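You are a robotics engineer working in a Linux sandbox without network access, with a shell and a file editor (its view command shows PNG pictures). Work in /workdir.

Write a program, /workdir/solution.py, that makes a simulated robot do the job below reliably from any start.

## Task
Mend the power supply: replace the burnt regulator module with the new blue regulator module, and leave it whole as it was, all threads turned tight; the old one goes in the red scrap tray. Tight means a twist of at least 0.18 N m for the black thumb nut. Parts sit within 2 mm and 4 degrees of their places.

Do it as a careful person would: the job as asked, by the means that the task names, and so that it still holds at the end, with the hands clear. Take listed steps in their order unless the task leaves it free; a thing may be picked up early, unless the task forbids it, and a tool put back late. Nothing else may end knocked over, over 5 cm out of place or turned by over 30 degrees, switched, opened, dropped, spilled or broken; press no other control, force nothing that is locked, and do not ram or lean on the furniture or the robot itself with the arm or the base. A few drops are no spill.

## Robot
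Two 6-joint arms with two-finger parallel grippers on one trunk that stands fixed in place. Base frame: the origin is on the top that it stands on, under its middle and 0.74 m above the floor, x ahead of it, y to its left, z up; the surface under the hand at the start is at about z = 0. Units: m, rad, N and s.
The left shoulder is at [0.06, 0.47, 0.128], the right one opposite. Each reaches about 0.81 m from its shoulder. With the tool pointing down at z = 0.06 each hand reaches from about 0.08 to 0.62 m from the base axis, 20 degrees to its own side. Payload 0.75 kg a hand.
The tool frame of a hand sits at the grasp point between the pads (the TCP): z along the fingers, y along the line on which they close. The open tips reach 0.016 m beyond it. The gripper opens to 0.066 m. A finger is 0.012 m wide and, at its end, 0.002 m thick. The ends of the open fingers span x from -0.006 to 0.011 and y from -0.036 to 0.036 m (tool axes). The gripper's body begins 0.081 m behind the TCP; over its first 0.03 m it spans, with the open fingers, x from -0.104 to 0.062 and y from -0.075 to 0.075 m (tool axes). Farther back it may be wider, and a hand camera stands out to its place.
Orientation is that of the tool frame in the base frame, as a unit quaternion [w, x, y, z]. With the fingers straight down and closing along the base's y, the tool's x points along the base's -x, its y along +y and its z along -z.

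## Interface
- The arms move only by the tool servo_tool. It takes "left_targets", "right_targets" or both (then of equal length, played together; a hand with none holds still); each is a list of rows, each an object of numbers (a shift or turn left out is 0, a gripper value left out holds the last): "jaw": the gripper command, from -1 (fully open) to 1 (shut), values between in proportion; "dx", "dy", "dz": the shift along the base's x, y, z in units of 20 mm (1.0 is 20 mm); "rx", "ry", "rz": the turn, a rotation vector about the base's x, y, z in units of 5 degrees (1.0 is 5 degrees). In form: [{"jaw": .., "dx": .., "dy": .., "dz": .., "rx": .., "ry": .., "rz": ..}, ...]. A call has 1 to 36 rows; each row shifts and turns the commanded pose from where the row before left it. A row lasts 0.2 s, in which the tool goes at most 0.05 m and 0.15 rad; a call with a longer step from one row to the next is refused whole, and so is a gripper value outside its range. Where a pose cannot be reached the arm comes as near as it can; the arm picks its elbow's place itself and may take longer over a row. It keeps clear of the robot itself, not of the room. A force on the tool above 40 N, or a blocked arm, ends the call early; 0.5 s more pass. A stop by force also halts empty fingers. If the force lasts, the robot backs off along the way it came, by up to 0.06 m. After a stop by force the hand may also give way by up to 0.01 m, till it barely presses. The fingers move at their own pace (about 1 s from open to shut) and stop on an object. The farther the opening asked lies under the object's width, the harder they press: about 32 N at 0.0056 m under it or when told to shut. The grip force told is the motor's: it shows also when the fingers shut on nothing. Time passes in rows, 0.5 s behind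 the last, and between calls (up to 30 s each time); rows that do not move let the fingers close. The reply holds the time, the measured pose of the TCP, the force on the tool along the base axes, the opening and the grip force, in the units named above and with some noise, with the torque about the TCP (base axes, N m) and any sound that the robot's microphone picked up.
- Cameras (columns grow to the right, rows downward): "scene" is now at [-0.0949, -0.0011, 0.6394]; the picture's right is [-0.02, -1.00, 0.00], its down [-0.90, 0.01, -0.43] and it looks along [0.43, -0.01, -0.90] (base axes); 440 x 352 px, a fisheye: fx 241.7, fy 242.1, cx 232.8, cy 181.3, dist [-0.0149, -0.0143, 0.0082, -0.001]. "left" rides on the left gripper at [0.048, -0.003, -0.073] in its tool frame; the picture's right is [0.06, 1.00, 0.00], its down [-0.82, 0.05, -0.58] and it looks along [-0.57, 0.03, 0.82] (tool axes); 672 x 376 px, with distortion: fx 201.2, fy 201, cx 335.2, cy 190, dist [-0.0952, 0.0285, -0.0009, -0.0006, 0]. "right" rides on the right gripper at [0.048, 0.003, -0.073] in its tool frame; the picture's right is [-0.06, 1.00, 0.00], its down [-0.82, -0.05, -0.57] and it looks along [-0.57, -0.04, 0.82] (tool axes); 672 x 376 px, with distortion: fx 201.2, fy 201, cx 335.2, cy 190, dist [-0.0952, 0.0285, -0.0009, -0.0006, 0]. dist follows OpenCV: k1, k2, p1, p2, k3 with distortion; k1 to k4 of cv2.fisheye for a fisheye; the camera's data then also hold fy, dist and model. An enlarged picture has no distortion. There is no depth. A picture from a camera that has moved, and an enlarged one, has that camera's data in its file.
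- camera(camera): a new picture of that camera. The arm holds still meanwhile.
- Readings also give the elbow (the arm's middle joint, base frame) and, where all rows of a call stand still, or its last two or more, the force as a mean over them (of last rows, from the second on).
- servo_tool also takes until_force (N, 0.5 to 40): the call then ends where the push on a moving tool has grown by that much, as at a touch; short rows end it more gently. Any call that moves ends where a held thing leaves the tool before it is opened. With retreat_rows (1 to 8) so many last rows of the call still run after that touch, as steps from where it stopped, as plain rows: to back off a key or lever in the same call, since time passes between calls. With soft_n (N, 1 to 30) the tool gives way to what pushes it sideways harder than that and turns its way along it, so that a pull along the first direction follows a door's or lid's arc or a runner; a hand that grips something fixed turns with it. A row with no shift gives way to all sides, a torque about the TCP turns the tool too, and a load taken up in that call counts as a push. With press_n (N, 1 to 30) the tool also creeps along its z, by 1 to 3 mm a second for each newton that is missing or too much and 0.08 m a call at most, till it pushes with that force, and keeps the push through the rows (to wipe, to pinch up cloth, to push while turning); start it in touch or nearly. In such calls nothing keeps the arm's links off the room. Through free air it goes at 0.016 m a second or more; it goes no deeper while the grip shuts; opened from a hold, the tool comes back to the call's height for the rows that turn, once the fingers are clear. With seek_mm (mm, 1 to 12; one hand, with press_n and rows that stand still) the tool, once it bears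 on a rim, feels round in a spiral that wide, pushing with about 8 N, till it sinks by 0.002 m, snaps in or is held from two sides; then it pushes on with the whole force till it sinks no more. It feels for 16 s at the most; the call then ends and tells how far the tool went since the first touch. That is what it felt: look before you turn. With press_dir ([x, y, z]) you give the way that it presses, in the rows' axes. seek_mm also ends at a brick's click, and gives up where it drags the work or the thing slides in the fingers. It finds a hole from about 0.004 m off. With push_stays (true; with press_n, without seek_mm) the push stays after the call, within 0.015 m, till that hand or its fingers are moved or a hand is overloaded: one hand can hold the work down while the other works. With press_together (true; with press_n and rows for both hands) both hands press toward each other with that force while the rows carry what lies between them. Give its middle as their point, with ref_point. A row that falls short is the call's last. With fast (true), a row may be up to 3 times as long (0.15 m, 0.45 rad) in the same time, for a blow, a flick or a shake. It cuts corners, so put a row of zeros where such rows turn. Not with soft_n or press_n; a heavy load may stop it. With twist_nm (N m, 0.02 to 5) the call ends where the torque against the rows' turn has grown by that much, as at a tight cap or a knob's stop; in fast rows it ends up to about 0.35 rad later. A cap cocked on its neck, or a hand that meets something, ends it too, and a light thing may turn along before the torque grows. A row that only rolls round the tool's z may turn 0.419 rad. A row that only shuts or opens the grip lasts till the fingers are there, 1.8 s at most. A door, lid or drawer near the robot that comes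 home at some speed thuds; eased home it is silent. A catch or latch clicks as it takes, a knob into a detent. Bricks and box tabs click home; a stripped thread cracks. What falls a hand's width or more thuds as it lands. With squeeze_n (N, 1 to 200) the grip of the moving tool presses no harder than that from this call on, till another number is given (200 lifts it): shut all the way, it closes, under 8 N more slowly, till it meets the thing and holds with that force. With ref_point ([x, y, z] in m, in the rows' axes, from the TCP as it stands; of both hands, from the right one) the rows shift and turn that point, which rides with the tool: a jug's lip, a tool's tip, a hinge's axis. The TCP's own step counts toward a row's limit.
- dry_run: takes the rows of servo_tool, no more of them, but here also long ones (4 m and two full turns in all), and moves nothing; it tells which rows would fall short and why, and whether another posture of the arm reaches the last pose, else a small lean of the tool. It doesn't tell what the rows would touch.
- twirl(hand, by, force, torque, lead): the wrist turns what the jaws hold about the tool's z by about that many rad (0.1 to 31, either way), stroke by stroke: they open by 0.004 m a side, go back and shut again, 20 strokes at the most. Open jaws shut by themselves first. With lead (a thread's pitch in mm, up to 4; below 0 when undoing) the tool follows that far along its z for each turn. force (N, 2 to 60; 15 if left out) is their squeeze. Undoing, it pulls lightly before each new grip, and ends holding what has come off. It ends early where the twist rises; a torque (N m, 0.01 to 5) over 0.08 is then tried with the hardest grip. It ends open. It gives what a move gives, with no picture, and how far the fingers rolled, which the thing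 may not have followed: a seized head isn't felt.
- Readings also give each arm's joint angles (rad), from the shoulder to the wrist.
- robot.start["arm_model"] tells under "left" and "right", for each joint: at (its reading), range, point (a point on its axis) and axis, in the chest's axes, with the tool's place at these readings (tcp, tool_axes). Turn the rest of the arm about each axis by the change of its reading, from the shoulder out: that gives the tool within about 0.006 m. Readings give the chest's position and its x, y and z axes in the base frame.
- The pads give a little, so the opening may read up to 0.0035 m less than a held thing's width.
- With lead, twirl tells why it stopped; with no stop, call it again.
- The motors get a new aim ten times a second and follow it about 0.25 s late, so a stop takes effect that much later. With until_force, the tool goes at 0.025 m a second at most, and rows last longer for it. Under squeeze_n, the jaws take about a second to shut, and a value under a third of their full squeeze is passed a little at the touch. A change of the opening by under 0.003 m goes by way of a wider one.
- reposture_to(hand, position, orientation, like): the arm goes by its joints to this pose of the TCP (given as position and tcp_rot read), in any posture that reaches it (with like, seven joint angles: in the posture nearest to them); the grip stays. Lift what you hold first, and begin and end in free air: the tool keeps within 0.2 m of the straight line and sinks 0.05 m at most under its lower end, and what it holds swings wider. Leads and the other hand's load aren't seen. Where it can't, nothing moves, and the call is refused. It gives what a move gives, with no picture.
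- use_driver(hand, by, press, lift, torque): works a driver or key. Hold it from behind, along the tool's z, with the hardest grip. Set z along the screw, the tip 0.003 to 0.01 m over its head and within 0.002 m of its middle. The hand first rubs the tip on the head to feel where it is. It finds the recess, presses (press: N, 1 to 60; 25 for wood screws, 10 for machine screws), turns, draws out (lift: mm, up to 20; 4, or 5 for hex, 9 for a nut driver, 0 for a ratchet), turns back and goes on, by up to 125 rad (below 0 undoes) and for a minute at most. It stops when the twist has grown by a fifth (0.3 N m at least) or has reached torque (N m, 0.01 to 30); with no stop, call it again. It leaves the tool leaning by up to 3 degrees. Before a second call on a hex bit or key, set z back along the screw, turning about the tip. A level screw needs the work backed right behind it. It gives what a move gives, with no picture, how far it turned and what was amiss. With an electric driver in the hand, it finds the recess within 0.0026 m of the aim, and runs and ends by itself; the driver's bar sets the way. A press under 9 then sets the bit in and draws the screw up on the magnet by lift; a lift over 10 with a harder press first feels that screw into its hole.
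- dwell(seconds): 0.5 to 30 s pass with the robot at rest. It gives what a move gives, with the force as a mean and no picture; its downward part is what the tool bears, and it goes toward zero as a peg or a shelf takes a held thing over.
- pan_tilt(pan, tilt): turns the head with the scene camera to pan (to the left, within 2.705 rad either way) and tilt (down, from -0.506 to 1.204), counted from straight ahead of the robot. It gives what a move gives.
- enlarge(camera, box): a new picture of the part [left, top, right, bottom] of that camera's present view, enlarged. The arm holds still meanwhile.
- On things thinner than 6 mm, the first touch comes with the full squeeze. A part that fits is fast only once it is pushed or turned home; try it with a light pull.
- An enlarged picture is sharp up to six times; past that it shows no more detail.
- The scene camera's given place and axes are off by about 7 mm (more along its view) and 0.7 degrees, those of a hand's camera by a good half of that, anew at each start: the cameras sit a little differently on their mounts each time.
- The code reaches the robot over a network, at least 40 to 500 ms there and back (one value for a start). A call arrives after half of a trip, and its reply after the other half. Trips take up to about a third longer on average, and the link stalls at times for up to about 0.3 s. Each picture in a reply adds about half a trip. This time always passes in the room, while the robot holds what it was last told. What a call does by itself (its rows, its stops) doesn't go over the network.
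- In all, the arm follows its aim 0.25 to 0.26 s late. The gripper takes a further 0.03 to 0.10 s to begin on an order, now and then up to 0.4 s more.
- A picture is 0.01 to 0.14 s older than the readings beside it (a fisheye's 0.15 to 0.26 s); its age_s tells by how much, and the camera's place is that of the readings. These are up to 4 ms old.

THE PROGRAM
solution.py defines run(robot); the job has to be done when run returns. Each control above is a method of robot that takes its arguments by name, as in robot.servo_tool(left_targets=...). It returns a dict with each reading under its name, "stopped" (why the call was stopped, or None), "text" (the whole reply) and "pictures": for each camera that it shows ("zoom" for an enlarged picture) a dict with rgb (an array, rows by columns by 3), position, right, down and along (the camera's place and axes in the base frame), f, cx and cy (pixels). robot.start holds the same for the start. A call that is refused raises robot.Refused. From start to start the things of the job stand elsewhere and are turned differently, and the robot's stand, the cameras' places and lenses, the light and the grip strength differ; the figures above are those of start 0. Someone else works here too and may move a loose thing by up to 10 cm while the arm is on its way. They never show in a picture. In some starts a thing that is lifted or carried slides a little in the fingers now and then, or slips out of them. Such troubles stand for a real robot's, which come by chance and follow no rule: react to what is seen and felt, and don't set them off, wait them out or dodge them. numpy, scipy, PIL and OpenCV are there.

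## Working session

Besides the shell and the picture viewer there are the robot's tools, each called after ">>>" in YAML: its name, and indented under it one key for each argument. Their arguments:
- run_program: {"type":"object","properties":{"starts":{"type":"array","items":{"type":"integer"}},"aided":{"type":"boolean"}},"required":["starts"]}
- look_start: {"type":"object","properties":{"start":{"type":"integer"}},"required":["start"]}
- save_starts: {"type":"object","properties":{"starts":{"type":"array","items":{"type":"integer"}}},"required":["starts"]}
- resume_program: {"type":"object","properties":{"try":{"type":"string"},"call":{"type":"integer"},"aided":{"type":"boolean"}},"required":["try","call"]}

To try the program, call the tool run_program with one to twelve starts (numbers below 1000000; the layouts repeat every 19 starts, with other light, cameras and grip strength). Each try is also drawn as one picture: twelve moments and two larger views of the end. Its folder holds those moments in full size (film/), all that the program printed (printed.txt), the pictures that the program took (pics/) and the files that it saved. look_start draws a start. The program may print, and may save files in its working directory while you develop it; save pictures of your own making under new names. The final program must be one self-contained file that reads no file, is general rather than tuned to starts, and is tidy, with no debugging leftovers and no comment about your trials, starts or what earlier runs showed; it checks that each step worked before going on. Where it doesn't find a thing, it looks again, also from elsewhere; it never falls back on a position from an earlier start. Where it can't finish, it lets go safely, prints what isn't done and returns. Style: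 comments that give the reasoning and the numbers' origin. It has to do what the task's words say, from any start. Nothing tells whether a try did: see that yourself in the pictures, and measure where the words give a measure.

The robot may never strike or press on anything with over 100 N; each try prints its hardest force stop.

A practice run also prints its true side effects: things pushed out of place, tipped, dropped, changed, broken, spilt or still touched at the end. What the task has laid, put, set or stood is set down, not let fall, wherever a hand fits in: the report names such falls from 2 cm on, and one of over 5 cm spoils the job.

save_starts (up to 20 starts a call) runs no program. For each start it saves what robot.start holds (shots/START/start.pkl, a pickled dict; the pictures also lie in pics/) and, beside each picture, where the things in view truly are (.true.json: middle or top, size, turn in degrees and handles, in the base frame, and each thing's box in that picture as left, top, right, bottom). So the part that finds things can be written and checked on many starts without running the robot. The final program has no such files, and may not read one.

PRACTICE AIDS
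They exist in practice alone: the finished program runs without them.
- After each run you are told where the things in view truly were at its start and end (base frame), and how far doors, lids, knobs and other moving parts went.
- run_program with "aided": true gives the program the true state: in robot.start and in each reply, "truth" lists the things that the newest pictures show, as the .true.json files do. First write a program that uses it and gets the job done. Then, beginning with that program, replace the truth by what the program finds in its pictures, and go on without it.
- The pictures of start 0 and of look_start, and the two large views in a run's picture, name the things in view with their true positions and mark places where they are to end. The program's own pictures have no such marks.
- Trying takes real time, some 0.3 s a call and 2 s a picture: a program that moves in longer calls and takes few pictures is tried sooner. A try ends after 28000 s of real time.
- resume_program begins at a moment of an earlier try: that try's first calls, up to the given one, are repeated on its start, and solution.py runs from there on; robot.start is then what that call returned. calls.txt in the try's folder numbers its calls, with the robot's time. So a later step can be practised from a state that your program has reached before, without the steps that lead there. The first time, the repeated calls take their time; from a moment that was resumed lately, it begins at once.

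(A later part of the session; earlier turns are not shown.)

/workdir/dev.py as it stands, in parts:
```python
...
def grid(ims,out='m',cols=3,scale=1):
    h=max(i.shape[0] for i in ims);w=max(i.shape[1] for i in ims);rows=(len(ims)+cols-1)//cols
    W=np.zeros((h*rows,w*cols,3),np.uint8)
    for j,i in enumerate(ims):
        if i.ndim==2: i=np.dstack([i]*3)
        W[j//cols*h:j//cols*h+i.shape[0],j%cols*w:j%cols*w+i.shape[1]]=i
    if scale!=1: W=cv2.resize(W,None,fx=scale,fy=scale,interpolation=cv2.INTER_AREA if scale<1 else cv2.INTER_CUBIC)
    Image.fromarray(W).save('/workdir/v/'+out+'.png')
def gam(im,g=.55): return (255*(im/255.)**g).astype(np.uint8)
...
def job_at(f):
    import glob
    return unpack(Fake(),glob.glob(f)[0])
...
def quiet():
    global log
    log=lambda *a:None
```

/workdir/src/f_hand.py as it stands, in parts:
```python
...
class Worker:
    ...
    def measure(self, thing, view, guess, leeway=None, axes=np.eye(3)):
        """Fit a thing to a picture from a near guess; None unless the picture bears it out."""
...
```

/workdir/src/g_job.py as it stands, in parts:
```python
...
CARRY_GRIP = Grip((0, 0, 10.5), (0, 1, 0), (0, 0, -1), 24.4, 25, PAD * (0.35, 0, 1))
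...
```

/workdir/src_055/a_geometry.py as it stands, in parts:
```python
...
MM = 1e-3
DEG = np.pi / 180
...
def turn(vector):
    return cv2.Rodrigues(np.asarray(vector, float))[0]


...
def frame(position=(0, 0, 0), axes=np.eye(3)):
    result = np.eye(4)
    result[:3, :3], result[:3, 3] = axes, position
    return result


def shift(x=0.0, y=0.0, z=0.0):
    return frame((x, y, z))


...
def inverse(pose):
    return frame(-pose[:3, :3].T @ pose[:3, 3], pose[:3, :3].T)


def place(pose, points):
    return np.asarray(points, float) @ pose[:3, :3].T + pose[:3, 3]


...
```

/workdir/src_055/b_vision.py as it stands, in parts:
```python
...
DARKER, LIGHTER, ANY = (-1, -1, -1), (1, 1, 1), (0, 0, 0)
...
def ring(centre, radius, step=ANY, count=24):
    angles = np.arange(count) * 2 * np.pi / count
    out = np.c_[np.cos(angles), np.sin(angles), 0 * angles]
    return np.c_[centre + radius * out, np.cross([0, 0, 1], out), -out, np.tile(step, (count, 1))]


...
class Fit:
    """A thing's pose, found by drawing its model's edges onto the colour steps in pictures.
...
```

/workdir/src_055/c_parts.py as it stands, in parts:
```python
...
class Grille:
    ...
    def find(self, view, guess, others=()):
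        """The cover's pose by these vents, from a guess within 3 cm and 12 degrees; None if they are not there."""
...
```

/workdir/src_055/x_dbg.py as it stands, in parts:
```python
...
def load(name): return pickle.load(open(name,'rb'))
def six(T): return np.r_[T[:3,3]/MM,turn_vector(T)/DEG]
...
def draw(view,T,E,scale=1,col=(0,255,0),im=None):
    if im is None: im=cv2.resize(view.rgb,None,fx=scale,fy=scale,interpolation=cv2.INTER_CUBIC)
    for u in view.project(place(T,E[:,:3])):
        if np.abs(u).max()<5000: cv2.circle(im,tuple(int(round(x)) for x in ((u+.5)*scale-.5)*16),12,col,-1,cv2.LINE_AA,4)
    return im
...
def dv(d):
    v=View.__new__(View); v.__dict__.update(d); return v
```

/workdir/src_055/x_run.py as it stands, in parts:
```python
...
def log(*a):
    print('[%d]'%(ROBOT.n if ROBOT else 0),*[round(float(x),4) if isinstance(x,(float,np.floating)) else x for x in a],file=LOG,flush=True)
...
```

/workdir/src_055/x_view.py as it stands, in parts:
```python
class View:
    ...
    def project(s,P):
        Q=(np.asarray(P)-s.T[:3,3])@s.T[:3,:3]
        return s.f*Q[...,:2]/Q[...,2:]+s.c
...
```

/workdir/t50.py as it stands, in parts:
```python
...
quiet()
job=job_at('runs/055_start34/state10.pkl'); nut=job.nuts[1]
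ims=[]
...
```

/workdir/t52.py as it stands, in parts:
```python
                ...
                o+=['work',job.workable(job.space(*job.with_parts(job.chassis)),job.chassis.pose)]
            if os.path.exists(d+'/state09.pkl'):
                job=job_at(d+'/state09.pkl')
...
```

View /workdir/v/m.png

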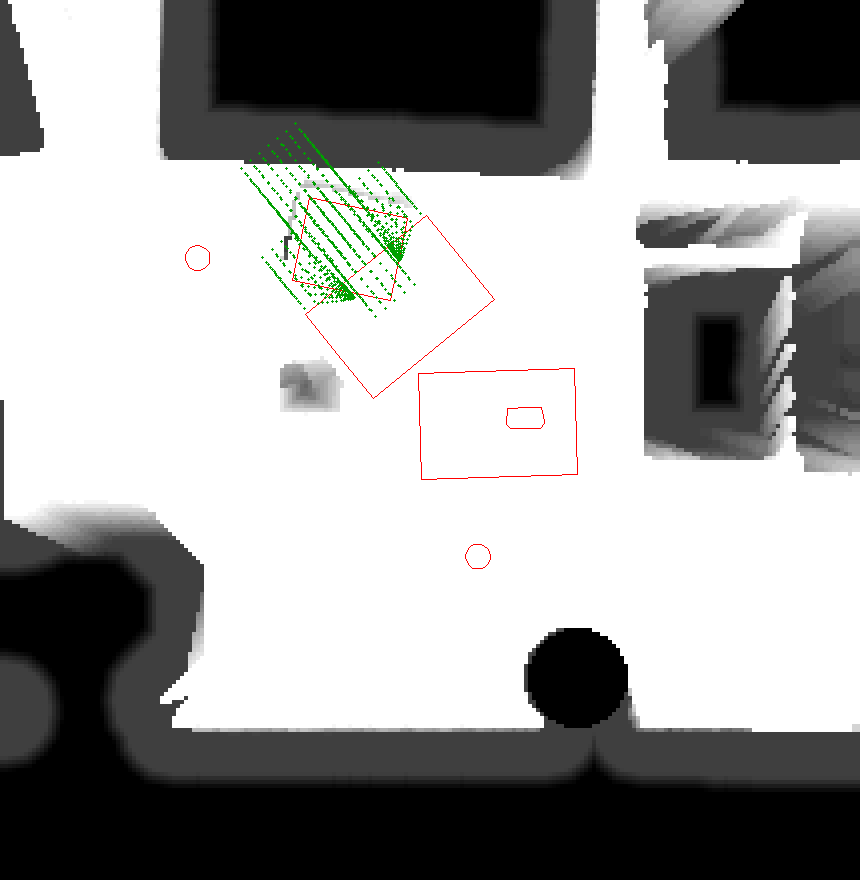

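```bash
cd /workdir && ./L 057_start46 | awk -F'[][]' '$2>=803 && $2<=900' | grep -av "fit a thumb" | cut -c1-150; ./F 057_start46 809 812 828 844 859 868
```

```text
[803] in hand a thumb nut [-0.1 -0.11 0.71 0.33 1.18 -0.13]
[803] truth a thumb nut [199.07 140.74 32.39] off [-1.93 2.74 -0.61] yaw -87.0
[803] travel 4 20 12
[806] fit cover (177, 177, [-0.82, -0.72, -0.03, -0.34, 0.19, 0.02]))
[806] truth the cover [316.41 66.94 52.99] off [-0.59 3.94 -0.01] yaw -82.0
[809] stud 0.5 [-1.37 0.03 0. -0. -0. 0. ]
[812] in hand a thumb nut [-0.17 -0.43 0.57 -0.75 1.08 -0.04]
[812] truth a thumb nut [309.14 123.36 107.17] off [-1.86 4.36 -1.83] yaw -11.0
[813] hover 0.0 0.0 [-0.26 0.5 15.16 -0.03 0.21 -0.12]
[814] down [ 0.06 0.99 14.4 0.16 -0.11 -0.05] [ 4.9 -5.8 0.5] 0.0
[815] down [ 0.82 -0.12 13.03 -0.39 -0.39 -0.08] [ 4.6 -5.3 1.3] 0.0
[816] down [-0.39 0.29 12.13 -0.33 -0.15 0.08] [ 1.6 -0.9 -1.2] 0.0
[817] down [-0.58 -0.12 12.13 -0.41 -0.24 0.08] [ 2.7 -3.2 0.5] 0.0
[818] down [-0.29 -0.02 12.13 -0.41 -0.24 0.08] [-0.3 1.6 -0.4] 0.0
[819] down [-0.29 -0.12 12.03 -0.41 -0.24 0.08] [ 0.6 -0.4 1.4] 0.0
[820] down [ 0.44 0.08 11.86 -0.22 -0.55 -0.08] [ 0.3 -0.7 2.2] 0.0
[821] down [ 0.52 -0.52 10.24 -0.38 -0.56 -0.09] [ 0.1 -0.9 1.9] 0.0
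[822] down [-0.81 -0.61 7.64 -0.26 -0.06 0.06] [-0.1 0. 1.7] 0.0
[823] down [ 0.07 -0.09 5.17 -0.03 0.06 -0.1 ] [-0.2 0. 2.1] 0.0
[824] down [ 0.46 -0.7 4.46 -0.1 -0.03 -0.11] [-0.3 -0.6 8.4] 4.9188
[828] in hand a thumb nut [-0.19 -0.49 0.67 -1.26 0.8 0.01]
[828] truth a thumb nut [309.38 124.11 106.71] off [-1.62 4.11 -1.29] yaw -11.0
[829] hover 0.0 0.0 [ 0.39 -1.21 18.47 -0.06 -0.17 0.16]
[830] down [ 0.25 -0.8 16.05 -0.22 -0.18 0.14] [ 4.3 -5.1 1.3] 0.0
[831] down [-0.05 -0.71 15.55 -0.29 -0.26 0.13] [ 3.6 -5.6 -0.5] 0.0
[832] down [-0.36 -0.3 14.75 -0.21 -0.16 -0.28] [ 2.9 -3.9 1.1] 0.0
[833] down [-0.58 0.3 12.55 -0.29 -0.24 -0.3 ] [ 3.4 -4.3 0.2] 0.0
[834] down [ 0.36 0.41 12.3 -0.63 -0.11 0.02] [ 1.3 -2. 0.8] 0.0
[835] down [ 0.21 0.9 12.27 -0.21 -0.32 0.03] [-0.1 1.7 -0.4] 0.0
[836] down [ 0.11 0.4 11.37 -0.21 -0.33 0.02] [-1.4 2. -0.6] 0.0
[837] down [ 0.1 0.4 10.17 -0.13 -0.24 0.02] [-0.6 0.3 2.7] 0.0
[838] down [ 0.58 -0.8 8.54 -0.37 -0.33 0. ] [ 0.8 -1.1 2.1] 0.0
[839] down [-0.54 -0.88 4.86 -0.09 0.18 0. ] [-1.3 1.3 1. ] 0.0
[840] down [-0.23 -1.29 4.37 -0.08 0.02 -0.16] [ 0.2 -0.3 12.7] 9.2191
[844] in hand a thumb nut [-6.34 -0.25 5.79 -1.52 11.42 0.04]
[844] truth a thumb nut [306.19 127.33 99.8 ] off [-2.81 7.33 -6.2 ] yaw -11.0
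[845] hover 0.0 0.0 [ 1.6 0.31 17. -0.03 -0.25 0.14]
[846] down [ 1.3 0.01 15.8 0.04 -0.16 0.15] [-1.5 2.4 1.8] 0.0
[847] down [ 0.51 -1.49 13.97 -0.19 -0.27 0.12] [ 1. -1.1 2.5] 0.0
[848] down [ 0.31 -1.08 11.47 -0.2 -0.27 0.11] [ 0.2 -1.2 2.8] 0.0
[849] down [-0.71 -0.76 9.75 -0.24 0.23 0.06] [-0.6 -1.7 2.3] 0.0
[850] down [-0.22 0.64 7.61 0.1 0.11 -0.04] [ 0.2 -1. 2.3] 0.0
[851] down [ 0.17 0.35 5.78 -0.06 0.1 -0.05] [ 0.3 -0.9 1.5] 0.0
[852] down [ 0.46 -0.44 3.18 -0.07 0.1 -0.06] [ 0.8 -0.1 1.9] 0.0
[853] down [ 0.25 0.07 0.08 -0.07 0.11 -0.08] [ 0.1 -0.9 2.3] 0.0
[854] down [ 0.19 -0.45 -0.27 0.13 -0.37 -0.13] [ 3.6 -3.3 13.1] 9.6657
[859] TROUBLE a thumb nut is not where it was 4 ['on.py", line 2237, in <lambda>', '.py", line 2189, in fasten_nut', '.py", line 1968, in regrip_nut']
[859] travel 5 11 14
[863] fit cover (309, 309, [10.81, 10.4 , 0.19, 0.2 , -0.36, -5.38]))
[863] truth the cover [326.88 77.13 53.19] off [-0.12 4.13 0.19] yaw -88.0
[863] truth the cover [326.88 77.13 53.19] off [-0.12 4.13 0.19] yaw -88.0
[864] travel 1 49 1
[868] fit cover (202, 202, [-0.75, 0.85, -0.19, 0.34, -0.04, 0.07]))
[868] truth the cover [326.09 77.67 53. ] off [-0.91 4.67 -0. ] yaw -88.0
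[873] at [-0.17 -0.25 1.22 -0.4 -0.05 -0.07]
[877] nut 3.5029 [ 0.28 -1.18 -0.47 0.43 0.13 -0.82]
[879] grasp a thumb nut 0.024 22.7
[884] nut 2.5266 [ 0.4 -1.05 0.53 0.48 0.08 -0.75]
[886] grasp a thumb nut 0.0241 22.7
[891] nut 3.1353 [-0.46 -0.48 0.06 0.39 0.12 -0.86]
[893] grasp a thumb nut 0.0231 22.7
[898] nut 0.9869 [-0.32 -0.7 2.15 0.45 0.09 -0.83]
[900] grasp a thumb nut 0.0233 22.0
```

View /workdir/v/m.png

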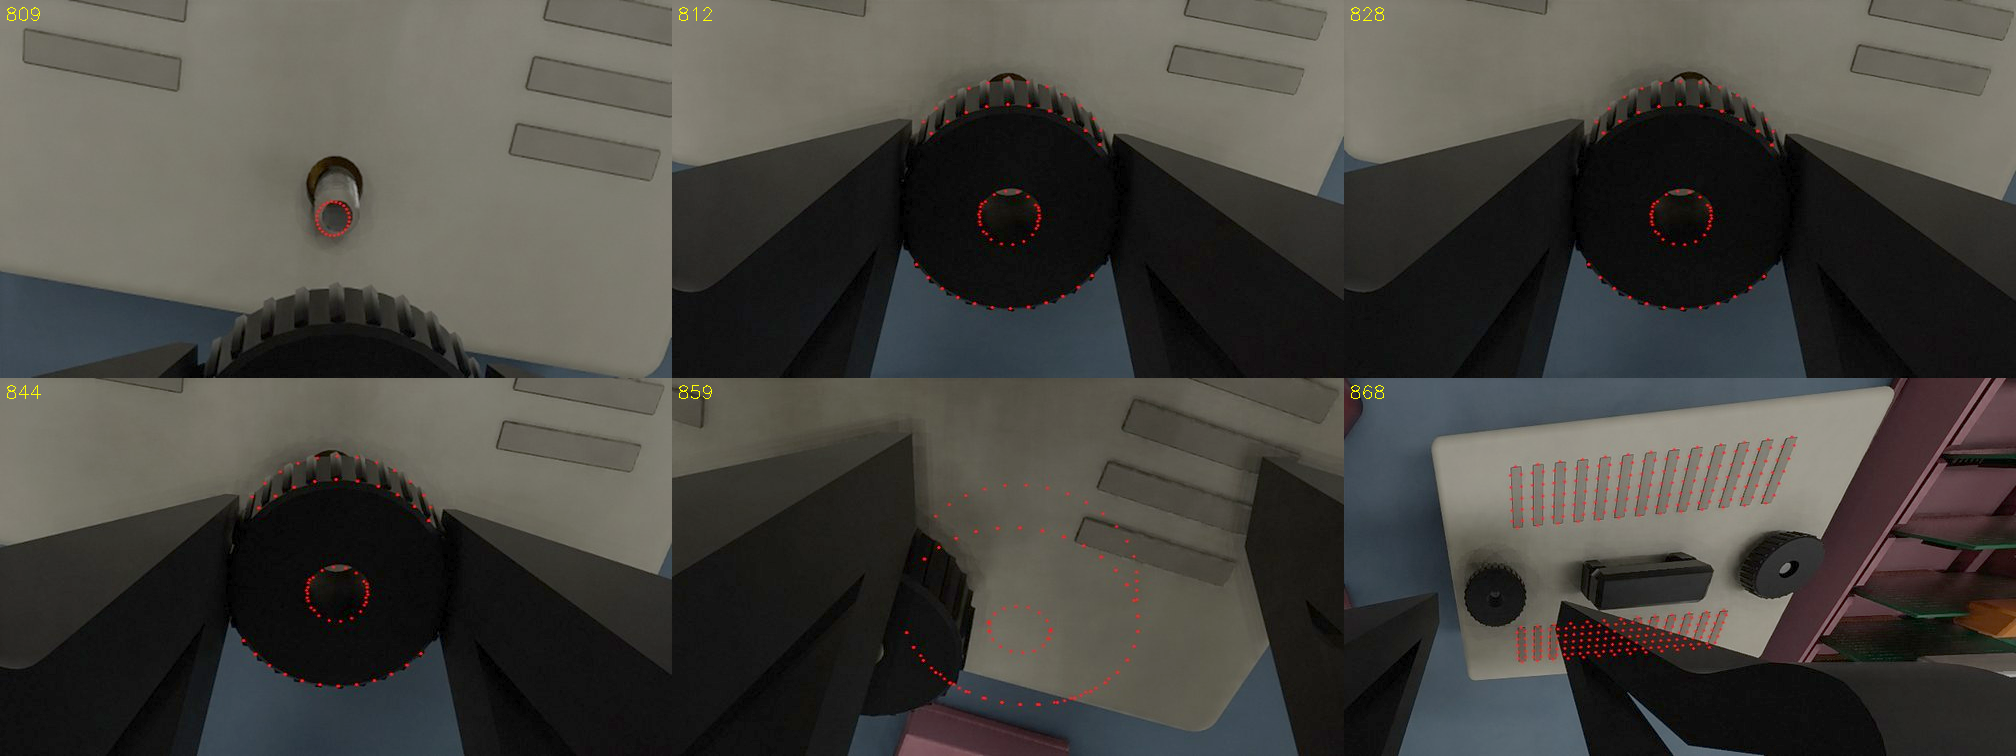

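```bash
cd /workdir && python3 - <<'E'
import glob,re,numpy as np
for d in sorted(glob.glob('runs/05[3-7]_*/log.txt')):
    L=open(d,errors='ignore').read(); out=[]
    for n,s,rest in re.findall(r'\[(\d+)\] stud ([\d.]+) \[(.*?)\]',L):
        v=np.array(rest.split(),float); tail=L[L.index('[%s] stud'%n):]; tail=tail[:tail.find('] nut ')]
        out.append('%s: %.2f (%.1f %.1f) tries %d'%(n,float(s),v[0],v[1],tail.count('hover')))
    if out: print(d[5:16],' | '.join(out))
print()
for d in sorted(glob.glob('runs/05[3-7]_*/log.txt')):
    L=open(d,errors='ignore').read()
    for n,rest in re.findall(r'\[(\d+)\] in hand a thumb nut \[(.*?)\]',L):
        F=re.findall(r'\[%s\]   fit a thumb nut (\d+) ([\d.]+) ([\d.]+) \[(.*?)\]'%n,L)
        if len(F)>1:
            v=np.array(rest.split(),float); best=max(F,key=lambda f:int(f[0])*float(f[1])); T=re.findall(r'\[%s\]    truth a thumb nut .*? off \[(.*?)\]'%n,L)
            print(d[5:16],n,'first',F[0][:3],np.array(F[0][3].split(),float)[:3],'best',best[:2],'final',v[[0,2,4]],'off z',T and T[0].split()[2])
E
```

```text
055_start20 592: 0.42 (1.7 -0.2) tries 1 | 708: 0.50 (1.1 -0.8) tries 1
055_start31 648: 1.00 (0.2 -0.6) tries 1 | 756: 0.54 (-0.5 1.1) tries 1
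055_start33 725: 1.00 (-0.8 -1.1) tries 1 | 836: 0.58 (1.1 0.5) tries 3
055_start34 890: 1.00 (-0.3 -1.4) tries 1 | 1018: 0.54 (1.1 0.5) tries 1 | 1066: 0.67 (0.5 -1.1) tries 1
057_start23 617: 1.00 (-0.5 -0.7) tries 1 | 721: 0.42 (1.4 -0.0) tries 4
057_start35 781: 1.00 (0.9 -0.2) tries 1 | 890: 0.50 (-0.0 -0.7) tries 2
057_start44 754: 0.75 (-0.8 -0.8) tries 2 | 874: 0.83 (-0.6 -0.7) tries 1
057_start45 554: 1.00 (0.5 -0.4) tries 1 | 702: 0.42 (1.3 0.2) tries 2
057_start46 679: 0.92 (-0.6 0.0) tries 2 | 809: 0.50 (-1.4 0.0) tries 3
057_start47 601: 1.00 (0.2 -1.4) tries 1 | 714: 0.50 (0.1 0.5) tries 1

053_start12 569 first ('59', '0.68', '0.86') [ 0.04  0.29 -0.09] best ('70', '0.71') final [-2.65 -1.3  10.42] off z 1.76
053_start12 599 first ('87', '0.87', '0.94') [ 0.57 -2.53 -2.55] best ('93', '0.94') final [-3.89  1.68 10.22] off z -1.09
053_start15 228 first ('67', '0.77', '0.78') [0.13 2.73 1.82] best ('67', '0.77') final [-1.03 -1.14 -1.51] off z -0.77
053_start15 739 first ('59', '0.69', '0.75') [-0.11  0.76  0.28] best ('59', '0.69') final [-0.67 -1.9  -3.08] off z -1.43
053_start15 759 first ('59', '0.67', '0.74') [-0.36  0.58 -1.22] best ('64', '0.72') final [-0.86 -0.09 -5.65] off z -2.48
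053_start15 778 first ('59', '0.69', '0.73') [ 0.08 -0.43  0.56] best ('65', '0.76') final [-0.49 -1.34 -3.91] off z -2.31
053_start15 828 first ('60', '0.7', '0.74') [-0.03 -0.18  0.28] best ('64', '0.74') final [-0.6 -0.8 -4.9] off z -2.75
053_start15 839 first ('60', '0.69', '0.73') [ 0.04  0.   -0.09] best ('62', '0.72') final [-0.65 -0.72 -4.78] off z -3.
053_start15 966 first ('61', '0.69', '0.75') [ 0.11 -0.01  0.17] best ('61', '0.69') final [-0.25  0.96  0.02] off z -1.15
053_start15 976 first ('62', '0.67', '0.73') [-0.2   0.5  -1.14] best ('67', '0.66') final [-0.58  2.11 -0.48] off z -2.2
053_start18 825 first ('84', '0.79', '0.89') [-0.55 -1.81 -3.34] best ('89', '0.89') final [-1.39  1.19  5.53] off z -0.51
054_start14 345 first ('65', '0.77', '0.86') [ 0.11  0.17 -2.67] best ('70', '0.76') final [0.43 1.03 1.32] off z -1.61
054_start4/ 238 first ('55', '0.65', '0.76') [0.74 1.05 1.11] best ('62', '0.65') final [-1.91 -1.75 -1.04] off z -1.16
055_start20 585 first ('65', '0.79', '0.92') [ 0.85 -1.79 -1.85] best ('68', '0.82') final [-0.97  2.13  1.7 ] off z -1.79
055_start20 702 first ('65', '0.74', '0.86') [-1.42 -0.31 -3.  ] best ('65', '0.74') final [0.48 3.25 0.79] off z -3.18
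055_start22 281 first ('87', '0.89', '0.95') [ 0.41 -1.26 -3.  ] best ('88', '0.92') final [-3.3   0.29  3.17] off z -0.88
055_start31 215 first ('80', '0.83', '0.91') [ 0.66 -1.47 -2.06] best ('84', '0.88') final [-2.59  0.29  2.12] off z -3.33
055_start33 829 first ('83', '0.82', '0.93') [ 1.34 -1.56 -2.07] best ('85', '0.9') final [-3.52  1.62  2.52] off z -2.74
055_start34 1023 first ('12', '0.13', '0.81') [ 0.08  1.52 -1.43] best ('52', '0.46') final [-6.99  1.71 17.47] off z -1.69
055_start34 1027 first ('76', '0.68', '0.88') [-0.24 -3.43 -2.64] best ('89', '0.88') final [-2.53  0.91  3.63] off z -1.4
055_start35 247 first ('84', '0.9', '0.93') [ 0.9  -1.02 -2.36] best ('90', '0.97') final [-1.23  0.84  1.82] off z -4.23
057_start35 249 first ('82', '0.91', '0.92') [-0.17  0.08 -3.06] best ('82', '0.91') final [-3.72  0.56  3.83] off z -2.21
057_start45 186 first ('57', '0.63', '0.82') [-0.41 -1.15  0.83] best ('71', '0.78') final [-0.53 -2.89  0.93] off z -0.38
057_start46 844 first ('58', '0.7', '0.89') [-0.07  0.02 -0.04] best ('75', '0.77') final [-6.34  5.79 11.42] off z -6.2
```

```bash
cd /workdir && cat > t54.py <<'E'
from dev import *
import re
quiet()
CASES=[]
for d in sorted(glob.glob('runs/05[5-7]_*')):
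    if not os.path.exists(d+'/log.txt'): continue
    L=open(d+'/log.txt',errors='ignore').read()
    for n,s,rest in re.findall(r'\[(\d+)\] stud ([\d.]+) \[(.*?)\]',L):
        x=load(d+'/v%04d.pkl'%int(n)); v=dv(x['view']); off=np.array(rest.split(),float)
        CASES.append((d[5:]+' '+n,v,x['pose']@shift(-off[0]*MM,-off[1]*MM)))
def crop(v,hole,im=None,s=3):
    u=v.project(place(hole,[0,0,.079])); x,y=((u+.5)*s).astype(int); im=cv2.resize(v.rgb,None,fx=s,fy=s,interpolation=cv2.INTER_CUBIC) if im is None else im
    return gam(im[max(0,y-150):y+150,max(0,x-110):x+110],.7)
if __name__=='__main__': grid([crop(v,h) for _,v,h in CASES],cols=7)
E
python3 t54.py
```

```text
(no output)
```

View /workdir/v/m.png

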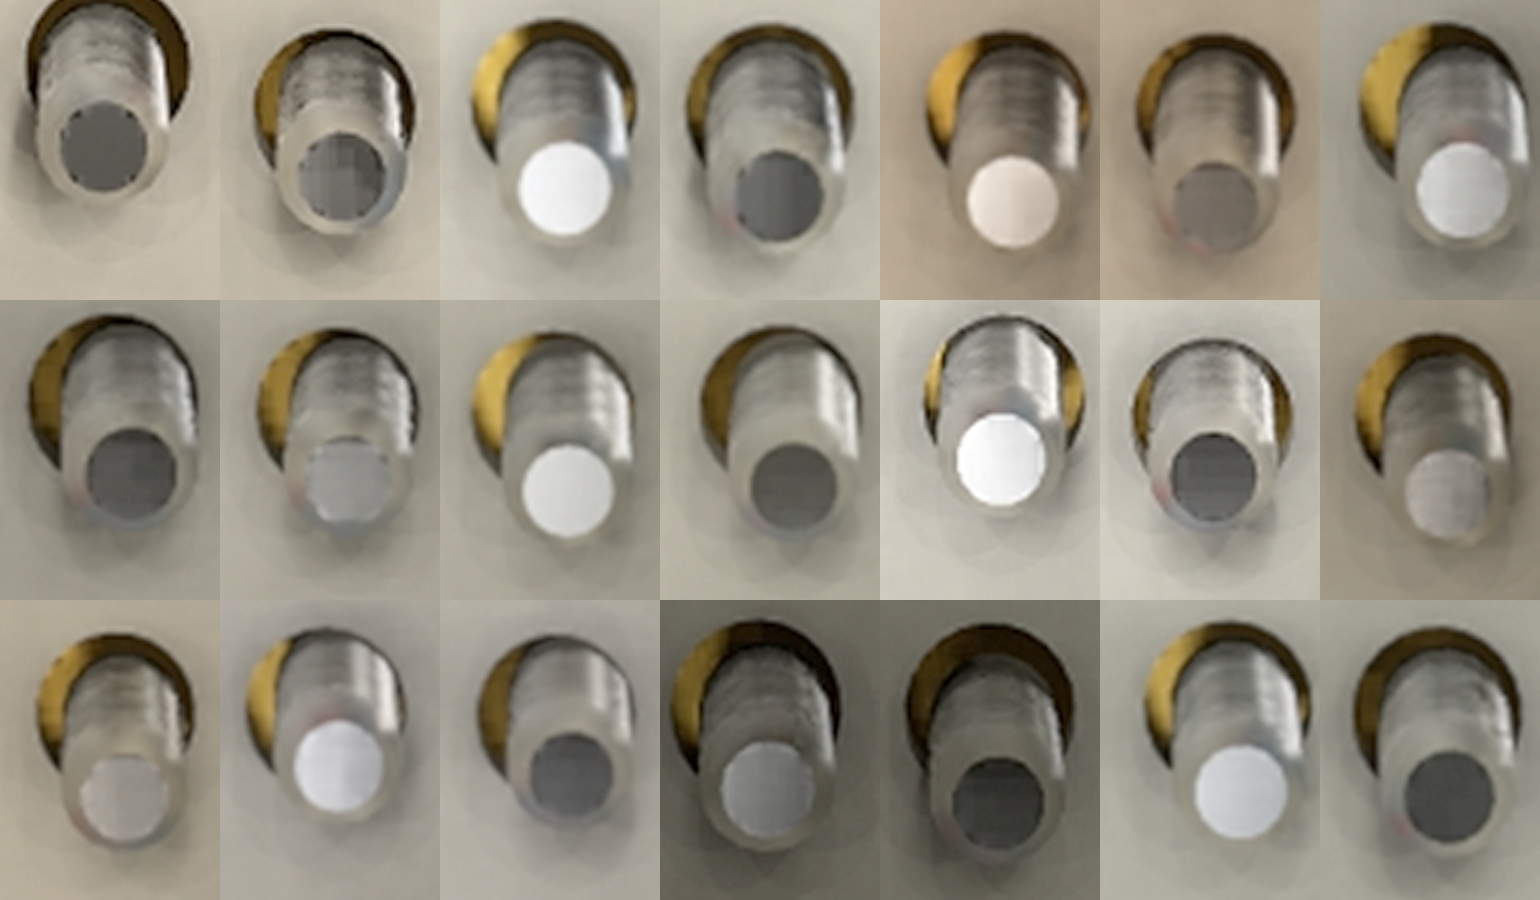

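```bash
cd /workdir && cat > t55.py <<'E'
from t54 import *
ims=[]
for name,v,hole in CASES:
    out=[]
    for step in (LIGHTER,DARKER,ANY):
        E=ring(np.array([0,0,83.5*MM]),2.1*MM,step)
        fits=[Fit([v],hole@shift(x,y),lambda *_:E,np.array([1,.5,.3])*MM,(3*MM,3*MM)+(1e-5,)*4) for x,y in itertools.product((0,-1.2*MM,1.2*MM),repeat=2)]
        b=max(fits,key=lambda f:f.share); out.append(b)
    print(name,*['%.2f %s'%(b.share,six(inverse(hole)@b.pose)[:2]) for b in out],sep=' | ')
    b=max(out[:2],key=lambda f:f.share); ims.append(crop(v,hole,draw(v,b.pose,E,3,(255,0,0))))
grid(ims,cols=7,scale=.8)
E
python3 t55.py
```

```text
055_start20 592 | 0.42 [ 1.73 -0.24] | 0.71 [ 0.71 -1.23] | 0.79 [ 0.71 -1.22]
055_start20 708 | 0.50 [ 1.11 -0.84] | 0.62 [-0.29 -0.16] | 0.75 [-0.36 -0.57]
055_start31 648 | 1.00 [ 0.16 -0.58] | 0.33 [ 0.66 -1.66] | 1.00 [ 0.14 -0.58]
055_start31 756 | 0.58 [-0.51  1.03] | 0.58 [-0.2  -0.42] | 0.67 [ 0.04 -1.09]
055_start33 725 | 1.00 [-0.82 -1.07] | 0.42 [-1.87 -1.87] | 1.00 [-0.77 -1.06]
055_start33 836 | 0.58 [1.05 0.46] | 0.71 [-1.07 -0.38] | 0.79 [-1.06 -0.38]
055_start34 890 | 1.00 [-0.33 -1.36] | 0.54 [-1.12  1.23] | 1.00 [-0.31 -1.37]
055_start34 1018 | 0.54 [1.14 0.5 ] | 0.58 [ 0.25 -0.74] | 0.83 [ 0.16 -1.26]
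055_start34 1066 | 0.67 [ 0.37 -0.91] | 0.50 [-1.31 -0.45] | 0.75 [ 0.21 -0.94]
057_start23 617 | 1.00 [-0.46 -0.69] | 0.38 [2.15 0.1 ] | 1.00 [-0.36 -0.78]
057_start23 721 | 0.42 [ 1.41 -0.01] | 0.71 [-0.35 -1.1 ] | 0.75 [-0.36 -1.1 ]
057_start35 781 | 1.00 [ 0.95 -0.18] | 0.42 [-0.61 -1.98] | 1.00 [ 1.12 -0.21]
057_start35 890 | 0.50 [-0.02 -0.68] | 0.67 [-0.03 -0.  ] | 0.67 [-0.03 -0.  ]
057_start44 754 | 0.75 [-0.8  -0.82] | 0.46 [ 0.28 -1.  ] | 0.92 [-0.75 -0.87]
057_start44 874 | 0.83 [-0.61 -0.74] | 0.67 [-0.56 -1.57] | 0.83 [-0.59 -0.78]
057_start45 554 | 1.00 [ 0.5  -0.41] | 0.42 [ 0.16 -1.83] | 1.00 [ 0.49 -0.4 ]
057_start45 702 | 0.42 [1.3  0.24] | 0.67 [ 0.07 -0.94] | 0.67 [-0.11 -0.44]
057_start46 679 | 0.92 [-0.58  0.04] | 0.54 [-0.26 -0.63] | 0.92 [-0.75 -0.6 ]
057_start46 809 | 0.50 [-1.37  0.03] | 0.62 [-1.17 -0.45] | 0.79 [-1.22 -0.39]
057_start47 601 | 1.00 [ 0.18 -1.35] | 0.38 [ 1.   -0.99] | 1.00 [ 0.18 -1.35]
057_start47 714 | 0.50 [0.13 0.5 ] | 0.58 [ 0.01 -0.86] | 0.79 [-0.02 -1.2 ]
```

View /workdir/v/m.png

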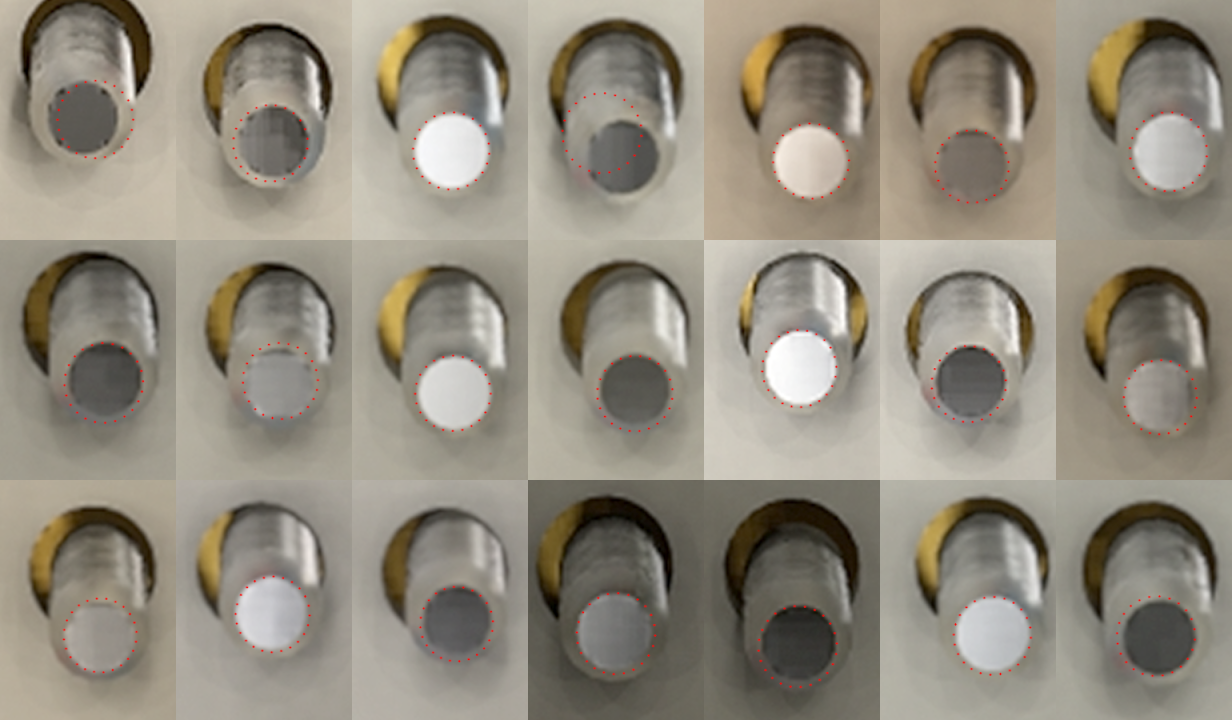

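```bash
cd /workdir && cat > t55.py <<'E'
from t54 import *
ims=[]
for name,v,hole in CASES:
    out=[]
    for r,step in ((2.05,LIGHTER),(1.9,DARKER),(1.95,ANY)):
        E=ring(np.array([0,0,83.5*MM]),r*MM,step)
        fits=[Fit([v],hole@shift(x,y),lambda *_:E,np.array([1,.5,.3])*MM,(3*MM,3*MM)+(1e-5,)*4) for x,y in itertools.product((0,-1.2*MM,1.2*MM),repeat=2)]
        b=max(fits,key=lambda f:f.share); out.append(b)
    print(name,*['%.2f %s'%(b.share,six(inverse(hole)@b.pose)[:2]) for b in out],sep=' | ')
    b=out[2]; ims.append(crop(v,hole,draw(v,b.pose,E,3,(255,0,0))))
grid(ims,cols=7,scale=.8)
E
python3 t55.py
```

```text
055_start20 592 | 0.42 [ 1.74 -0.18] | 1.00 [ 1.25 -0.81] | 1.00 [ 1.26 -0.8 ]
055_start20 708 | 0.50 [-0.14  0.31] | 1.00 [-0.38 -0.34] | 1.00 [-0.37 -0.33]
055_start31 648 | 1.00 [ 0.19 -0.62] | 0.38 [-0.99 -1.46] | 1.00 [ 0.2  -0.61]
055_start31 756 | 0.62 [-0.56  1.02] | 1.00 [-0.09 -0.62] | 1.00 [-0.12 -0.59]
055_start33 725 | 1.00 [-0.85 -1.03] | 0.46 [ 1.92 -1.27] | 1.00 [-0.84 -1.03]
055_start33 836 | 0.58 [1.09 0.51] | 0.92 [-0.81 -0.39] | 0.88 [-0.87 -0.37]
055_start34 890 | 1.00 [-0.34 -1.47] | 0.38 [-1.03  1.83] | 1.00 [-0.35 -1.48]
055_start34 1018 | 0.50 [1.21 0.53] | 1.00 [ 0.48 -0.77] | 0.71 [-0.08 -1.19]
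055_start34 1066 | 0.62 [ 0.47 -1.08] | 0.42 [-1.56 -0.2 ] | 0.96 [ 0.23 -0.86]
057_start23 617 | 1.00 [-0.45 -0.78] | 0.38 [2.53 0.04] | 1.00 [-0.44 -0.77]
057_start23 721 | 0.38 [1.43 0.05] | 1.00 [-0.12 -1.08] | 1.00 [-0.13 -1.08]
057_start35 781 | 1.00 [ 1.01 -0.27] | 0.46 [-0.83 -1.85] | 1.00 [ 1.02 -0.27]
057_start35 890 | 0.50 [ 0.02 -0.66] | 1.00 [ 0.14 -0.05] | 1.00 [ 0.13 -0.05]
057_start44 754 | 0.75 [-0.71 -0.82] | 0.50 [-1.6  -1.71] | 1.00 [-0.68 -0.72]
057_start44 874 | 0.83 [-0.67 -0.75] | 0.54 [-0.46 -1.79] | 0.62 [ 1.38 -1.01]
057_start45 554 | 1.00 [ 0.56 -0.32] | 0.54 [-1.54 -1.45] | 1.00 [ 0.55 -0.32]
057_start45 702 | 0.38 [1.34 0.29] | 1.00 [ 0.3  -0.93] | 1.00 [ 0.28 -0.92]
057_start46 679 | 0.96 [-0.51  0.1 ] | 0.58 [-1.17 -0.99] | 1.00 [-0.48  0.15]
057_start46 809 | 0.50 [-1.4  -0.06] | 1.00 [-0.96 -0.48] | 1.00 [-0.97 -0.47]
057_start47 601 | 1.00 [ 0.28 -1.31] | 0.38 [ 1.23 -0.89] | 1.00 [ 0.29 -1.31]
057_start47 714 | 0.50 [-0.18 -1.42] | 1.00 [ 0.1  -1.04] | 1.00 [ 0.1  -1.04]
```

```bash
cd /workdir && cat > t56.py <<'E'
from dev import *
import re
quiet()
for d in sorted(glob.glob('runs/05[57]_*')):
    if not os.path.exists(d+'/state10.pkl'): continue
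    L=open(d+'/log.txt',errors='ignore').read(); L=L[L.index('===== 9'):]; job=job_at(d+'/state09.pkl'); nut=job.nuts[0]
    for t in job.things: t.pose=None
    for hold in L.split('grasp a thumb nut')[1:]:
        ns=re.findall(r'\[(\d+)\] in hand a thumb nut',hold)
        if not ns: continue
        rows={0:[],1:[],2:[]}; prior=None
        for n in ns[:4]:
            x=load(d+'/v%04d.pkl'%int(n)); v=dv(x['view'])
            if prior is None:
                g=np.array(re.findall(r'\[%s\]   fit a thumb nut \d+ [\d.]+ [\d.]+ \[(.*?)\]'%n,hold)[0].split(),float)
                guess=frame(x['pose'][:3,3]-g[:3]*MM,turn(g[3:]*DEG).T@x['pose'][:3,:3]); prior=[inverse(v.tool)@guess]*3; p0=six(prior[0]@CARRY_GRIP.pose)[[0,2,4]]
            for k,lee in enumerate([(8*MM,2*MM,8*MM,3*DEG,10*DEG,3*DEG),(8*MM,2*MM,.2*MM,3*DEG,10*DEG,3*DEG),(8*MM,2*MM,.2*MM,.5*DEG,1*DEG,3*DEG)]):
                f=job.measure(nut,v,v.tool@prior[k],lee,v.tool[:3,:3])
                if f: prior[k]=inverse(v.tool)@f.pose; s=six(prior[k]); rows[k].append('%5.1f %4.1f %4.1f %5.1f (%.2f)'%(s[0],s[1],six(prior[k]@CARRY_GRIP.pose)[2],six(prior[k]@CARRY_GRIP.pose)[4],f.share))
                else: rows[k].append('None')
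        print(d[5:],ns[0],p0)
        for k in rows: print('    ',k,' | '.join(rows[k]))
E
python3 t56.py | head -90
```

```text
055_start20 585 [-0.49  0.23  0.02]
     0   0.9  0.0  2.1   1.7 (0.79) |   0.9  0.1  2.4   2.1 (0.81)
     1   2.4  0.0  0.3   4.2 (0.79) |   2.6  0.0  0.3   4.7 (0.75)
     2   1.7 -0.1  0.2   0.1 (0.70) |   1.7 -0.2  0.3   0.2 (0.66)
055_start20 702 [0.59 0.23 0.22]
     0   2.0  0.4  3.2   0.8 (0.75) |   2.2  0.4  3.0   1.0 (0.80)
     1   4.3  0.6  0.2   4.6 (0.69) |   4.3  0.2  0.2   4.6 (0.75)
     2   3.1  0.5  0.3   0.4 (0.62) |   3.5  0.4  0.3   0.7 (0.60)
055_start31 642 [-0.09 -0.48 -0.11]
     0   1.0 -0.1  0.4   0.8 (0.83) |   1.1 -0.1  0.3   1.1 (0.79)
     1   1.7 -0.0 -0.4   2.1 (0.84) |   1.7  0.0 -0.4   2.4 (0.83)
     2   1.3 -0.1 -0.5   0.1 (0.82) |   1.3  0.0 -0.4   0.4 (0.80)
055_start31 750 [-0.39 -0.9   0.04]
     0   0.3 -0.1  0.2   0.6 (0.90) |   0.3  0.0  0.2   0.7 (0.82)
     1   1.2  0.0 -0.8   2.2 (0.88) |   1.2 -0.0 -0.8   2.4 (0.85)
     2   0.7 -0.0 -0.9   0.3 (0.90) |   0.7 -0.1 -0.9   0.4 (0.83)
055_start33 719 [ 0.52 -1.56  0.03]
     0   1.4 -0.1 -0.6   0.8 (0.92) |   1.6 -0.2 -0.9   1.1 (0.87)
     1   2.1 -0.3 -1.5   1.7 (0.90) |   2.2 -0.3 -1.5   2.1 (0.88)
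     2   1.9 -0.3 -1.5   0.4 (0.81) |   1.9 -0.3 -1.5   0.9 (0.88)
055_start33 829 [-0.99 -0.55  0.18]
     0  -0.5 -0.2  0.6   3.6 (0.81) |  -0.2 -0.1  0.4   1.0 (0.80) |  -0.4 -0.1  0.5   0.8 (0.80) |  -0.9 -0.1 -0.0  -2.8 (0.73)
     1   0.4 -0.3 -0.4   4.0 (0.81) |   0.5 -0.2 -0.5   2.1 (0.80) |   0.5 -0.2 -0.5   2.1 (0.76) |  -0.4 -0.2 -0.6  -1.7 (0.72)
     2   0.2 -0.2 -0.5   0.1 (0.86) |   0.2 -0.3 -0.5   0.6 (0.82) |   0.2 -0.3 -0.5   1.1 (0.77) |  -0.2 -0.2 -0.5   0.9 (0.69)
055_start34 884 [ 0.24 -0.99  0.2 ]
     0   1.0  0.1 -0.2   0.9 (0.89) |   0.7  0.2  0.4   0.7 (0.67)
     1   1.6 -0.1 -0.9   2.0 (0.86) |   1.6 -0.3 -0.9   2.3 (0.71)
     2   1.2  0.1 -1.0   0.3 (0.85) |   1.4 -0.2 -0.9   0.7 (0.63)
055_start34 1023 [-1.13 -0.51  0.53]
     0 None | None
     1 None | None
     2 None | None
055_start34 1059 [-1.42  0.58 -0.1 ]
     0  -0.4  0.2  1.6   0.4 (0.88) |  -0.5  0.3  2.0   1.0 (0.80)
     1   0.4  0.1  0.7   2.5 (0.86) |   0.6  0.1  0.7   3.2 (0.81)
     2  -0.1  0.1  0.6  -0.1 (0.88) |  -0.1  0.1  0.6   0.2 (0.72)
057_start23 611 [-0.09 -0.76  0.06]
     0  -0.4 -0.0  0.5   0.8 (0.99) |  -0.3 -0.0  0.5   1.0 (0.85)
     1   0.5  0.0 -0.7   2.3 (0.95) |   0.6 -0.1 -0.6   2.8 (0.85)
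     2   0.1  0.0 -0.7   0.4 (0.92) |   0.3  0.2 -0.7   0.7 (0.82)
057_start23 715 [-0.26  0.26 -0.07]
     0   0.6 -0.0  1.3   1.1 (0.85) |   0.6  0.0  1.4   0.9 (0.75) |   0.9  0.1  0.8   1.1 (0.74) |   0.9  0.2  0.9   1.4 (0.76)
     1   1.2  0.1  0.3   0.8 (0.91) |   1.4  0.2  0.3   2.4 (0.72) |   1.3  0.1  0.3   1.9 (0.70) |   1.4  0.1  0.4   2.4 (0.77)
     2   1.2  0.0  0.3   0.2 (0.89) |   1.2  0.2  0.3   0.6 (0.68) |   1.2  0.2  0.4   1.1 (0.75) |   1.2  0.2  0.4   1.6 (0.74)
057_start35 775 [ 1.52 -0.69  0.31]
     0   2.2  0.9  0.4   4.9 (0.84) |   1.7  0.9  1.1   1.4 (0.81)
     1   2.9  0.8 -0.5   5.9 (0.80) |   3.0  1.0 -0.5   4.3 (0.79)
     2   2.4  0.8 -0.7   0.4 (0.88) |   2.1  0.8 -0.6   0.7 (0.74)
057_start35 884 [-1.44  1.    0.13]
     0  -0.6  0.9  1.4   1.4 (0.81) |  -0.7  1.0  1.7   1.2 (0.78) |  -0.7  1.0  1.7   1.4 (0.73)
     1  -0.5  1.0  1.1   1.4 (0.87) |  -0.3  1.2  1.1   2.0 (0.76) |  -0.2  1.2  1.1   2.1 (0.75)
     2  -0.7  1.0  1.0   0.2 (0.87) |  -0.7  1.0  1.0   0.3 (0.81) |  -0.5  1.1  1.0   0.6 (0.74)
057_start44 748 [ 1.27 -0.4   0.1 ]
     0   2.0 -0.2  0.3   0.4 (0.86) |   1.7 -0.3  1.3   1.3 (0.79) |   1.6 -0.2  1.4   1.1 (0.80)
     1   2.6 -0.2 -0.3   1.5 (0.81) |   2.9 -0.1 -0.3   3.5 (0.75) |   2.9  0.1 -0.3   3.4 (0.83)
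     2   2.3 -0.2 -0.4   0.2 (0.87) |   2.7 -0.5 -0.3   0.3 (0.59) |   2.3 -0.2 -0.3   0.3 (0.77)
057_start44 867 [ 0.56  1.08 -0.25]
     0   1.3 -0.1  2.1   0.8 (0.87) |   1.1 -0.1  2.7   0.7 (0.76)
     1   2.2 -0.0  1.2   2.6 (0.81) |   2.3 -0.0  1.2   2.9 (0.75)
     2   1.6 -0.0  1.1   0.1 (0.82) |   1.6 -0.2  1.2   0.2 (0.73)
057_start45 548 [-0.08 -0.24 -0.03]
     0   1.7  0.0  0.2   1.1 (0.89) |   1.5  0.0  0.9   1.3 (0.75)
     1   2.0 -0.1 -0.2   1.6 (0.88) |   2.3 -0.0 -0.2   2.6 (0.74)
     2   1.8  0.1 -0.2   0.2 (0.91) |   2.1  0.3 -0.2   0.1 (0.66)
057_start45 696 [ 1.63 -0.51  0.64]
     0   1.9 -0.1  1.1   2.2 (0.84) |   1.6  0.1  1.8   1.4 (0.81) |   1.6  0.1  1.7   1.5 (0.78)
     1   3.1 -0.3 -0.4   4.1 (0.80) |   3.2 -0.3 -0.4   4.0 (0.71) |   3.2 -0.4 -0.3   4.3 (0.76)
     2   2.3 -0.1 -0.4   1.0 (0.67) |   2.4  0.1 -0.4   1.2 (0.64) |   2.5 -0.1 -0.4   1.5 (0.68)
057_start46 673 [-0.13 -1.54  0.03]
     0   1.2 -0.2 -1.2   0.8 (0.88) |   1.2 -0.1 -1.0   1.4 (0.77) |   1.2  0.0 -0.9   1.1 (0.78)
     1   1.4 -0.2 -1.5   1.4 (0.88) |   1.6 -0.1 -1.4   2.1 (0.80) |   1.5 -0.0 -1.4   2.0 (0.75)
     2   1.3 -0.2 -1.5   0.4 (0.85) |   1.3 -0.3 -1.5   0.6 (0.76) |   1.3 -0.3 -1.4   0.8 (0.76)
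057_start46 803 [ 0.74  0.13 -0.03]
     0   1.5 -0.2  0.7   1.2 (0.71) |   1.5 -0.2  0.6   1.1 (0.73) |   1.3 -0.1  0.7   0.8 (0.72) |   1.3  0.0  0.7   0.7 (0.70)
     1   1.9 -0.2  0.2   1.8 (0.71) |   1.7 -0.2  0.2   1.8 (0.73) |   1.7 -0.1  0.2   1.5 (0.72) |   1.6  0.0  0.3   1.4 (0.72)
     2   1.5 -0.1  0.1   0.2 (0.71) |   1.5 -0.4  0.1   0.4 (0.78) |   1.5 -0.3  0.2   0.6 (0.70) |   1.5 -0.3  0.2   0.9 (0.69)
057_start47 595 [-1.46 -0.29  0.09]
     0  -0.7  0.7  1.2   0.9 (0.91) |  -1.0  0.7  1.6   0.5 (0.78)
     1   0.5  0.6 -0.2   2.7 (0.92) |   0.6  0.6 -0.2   3.2 (0.72)
     2  -0.0  0.7 -0.3   0.3 (0.88) |  -0.0  0.7 -0.3   0.3 (0.73)
057_start47 708 [ 0.21  0.18 -0.01]
     0   1.7  0.7  0.8   0.9 (0.87) |   1.8  0.7  0.6   0.9 (0.82)
     1   2.1  0.6  0.2   1.6 (0.88) |   2.1  0.7  0.2   1.5 (0.83)
     2   1.8  0.7  0.2   0.2 (0.89) |   1.9  0.7  0.3   0.7 (0.83)
```

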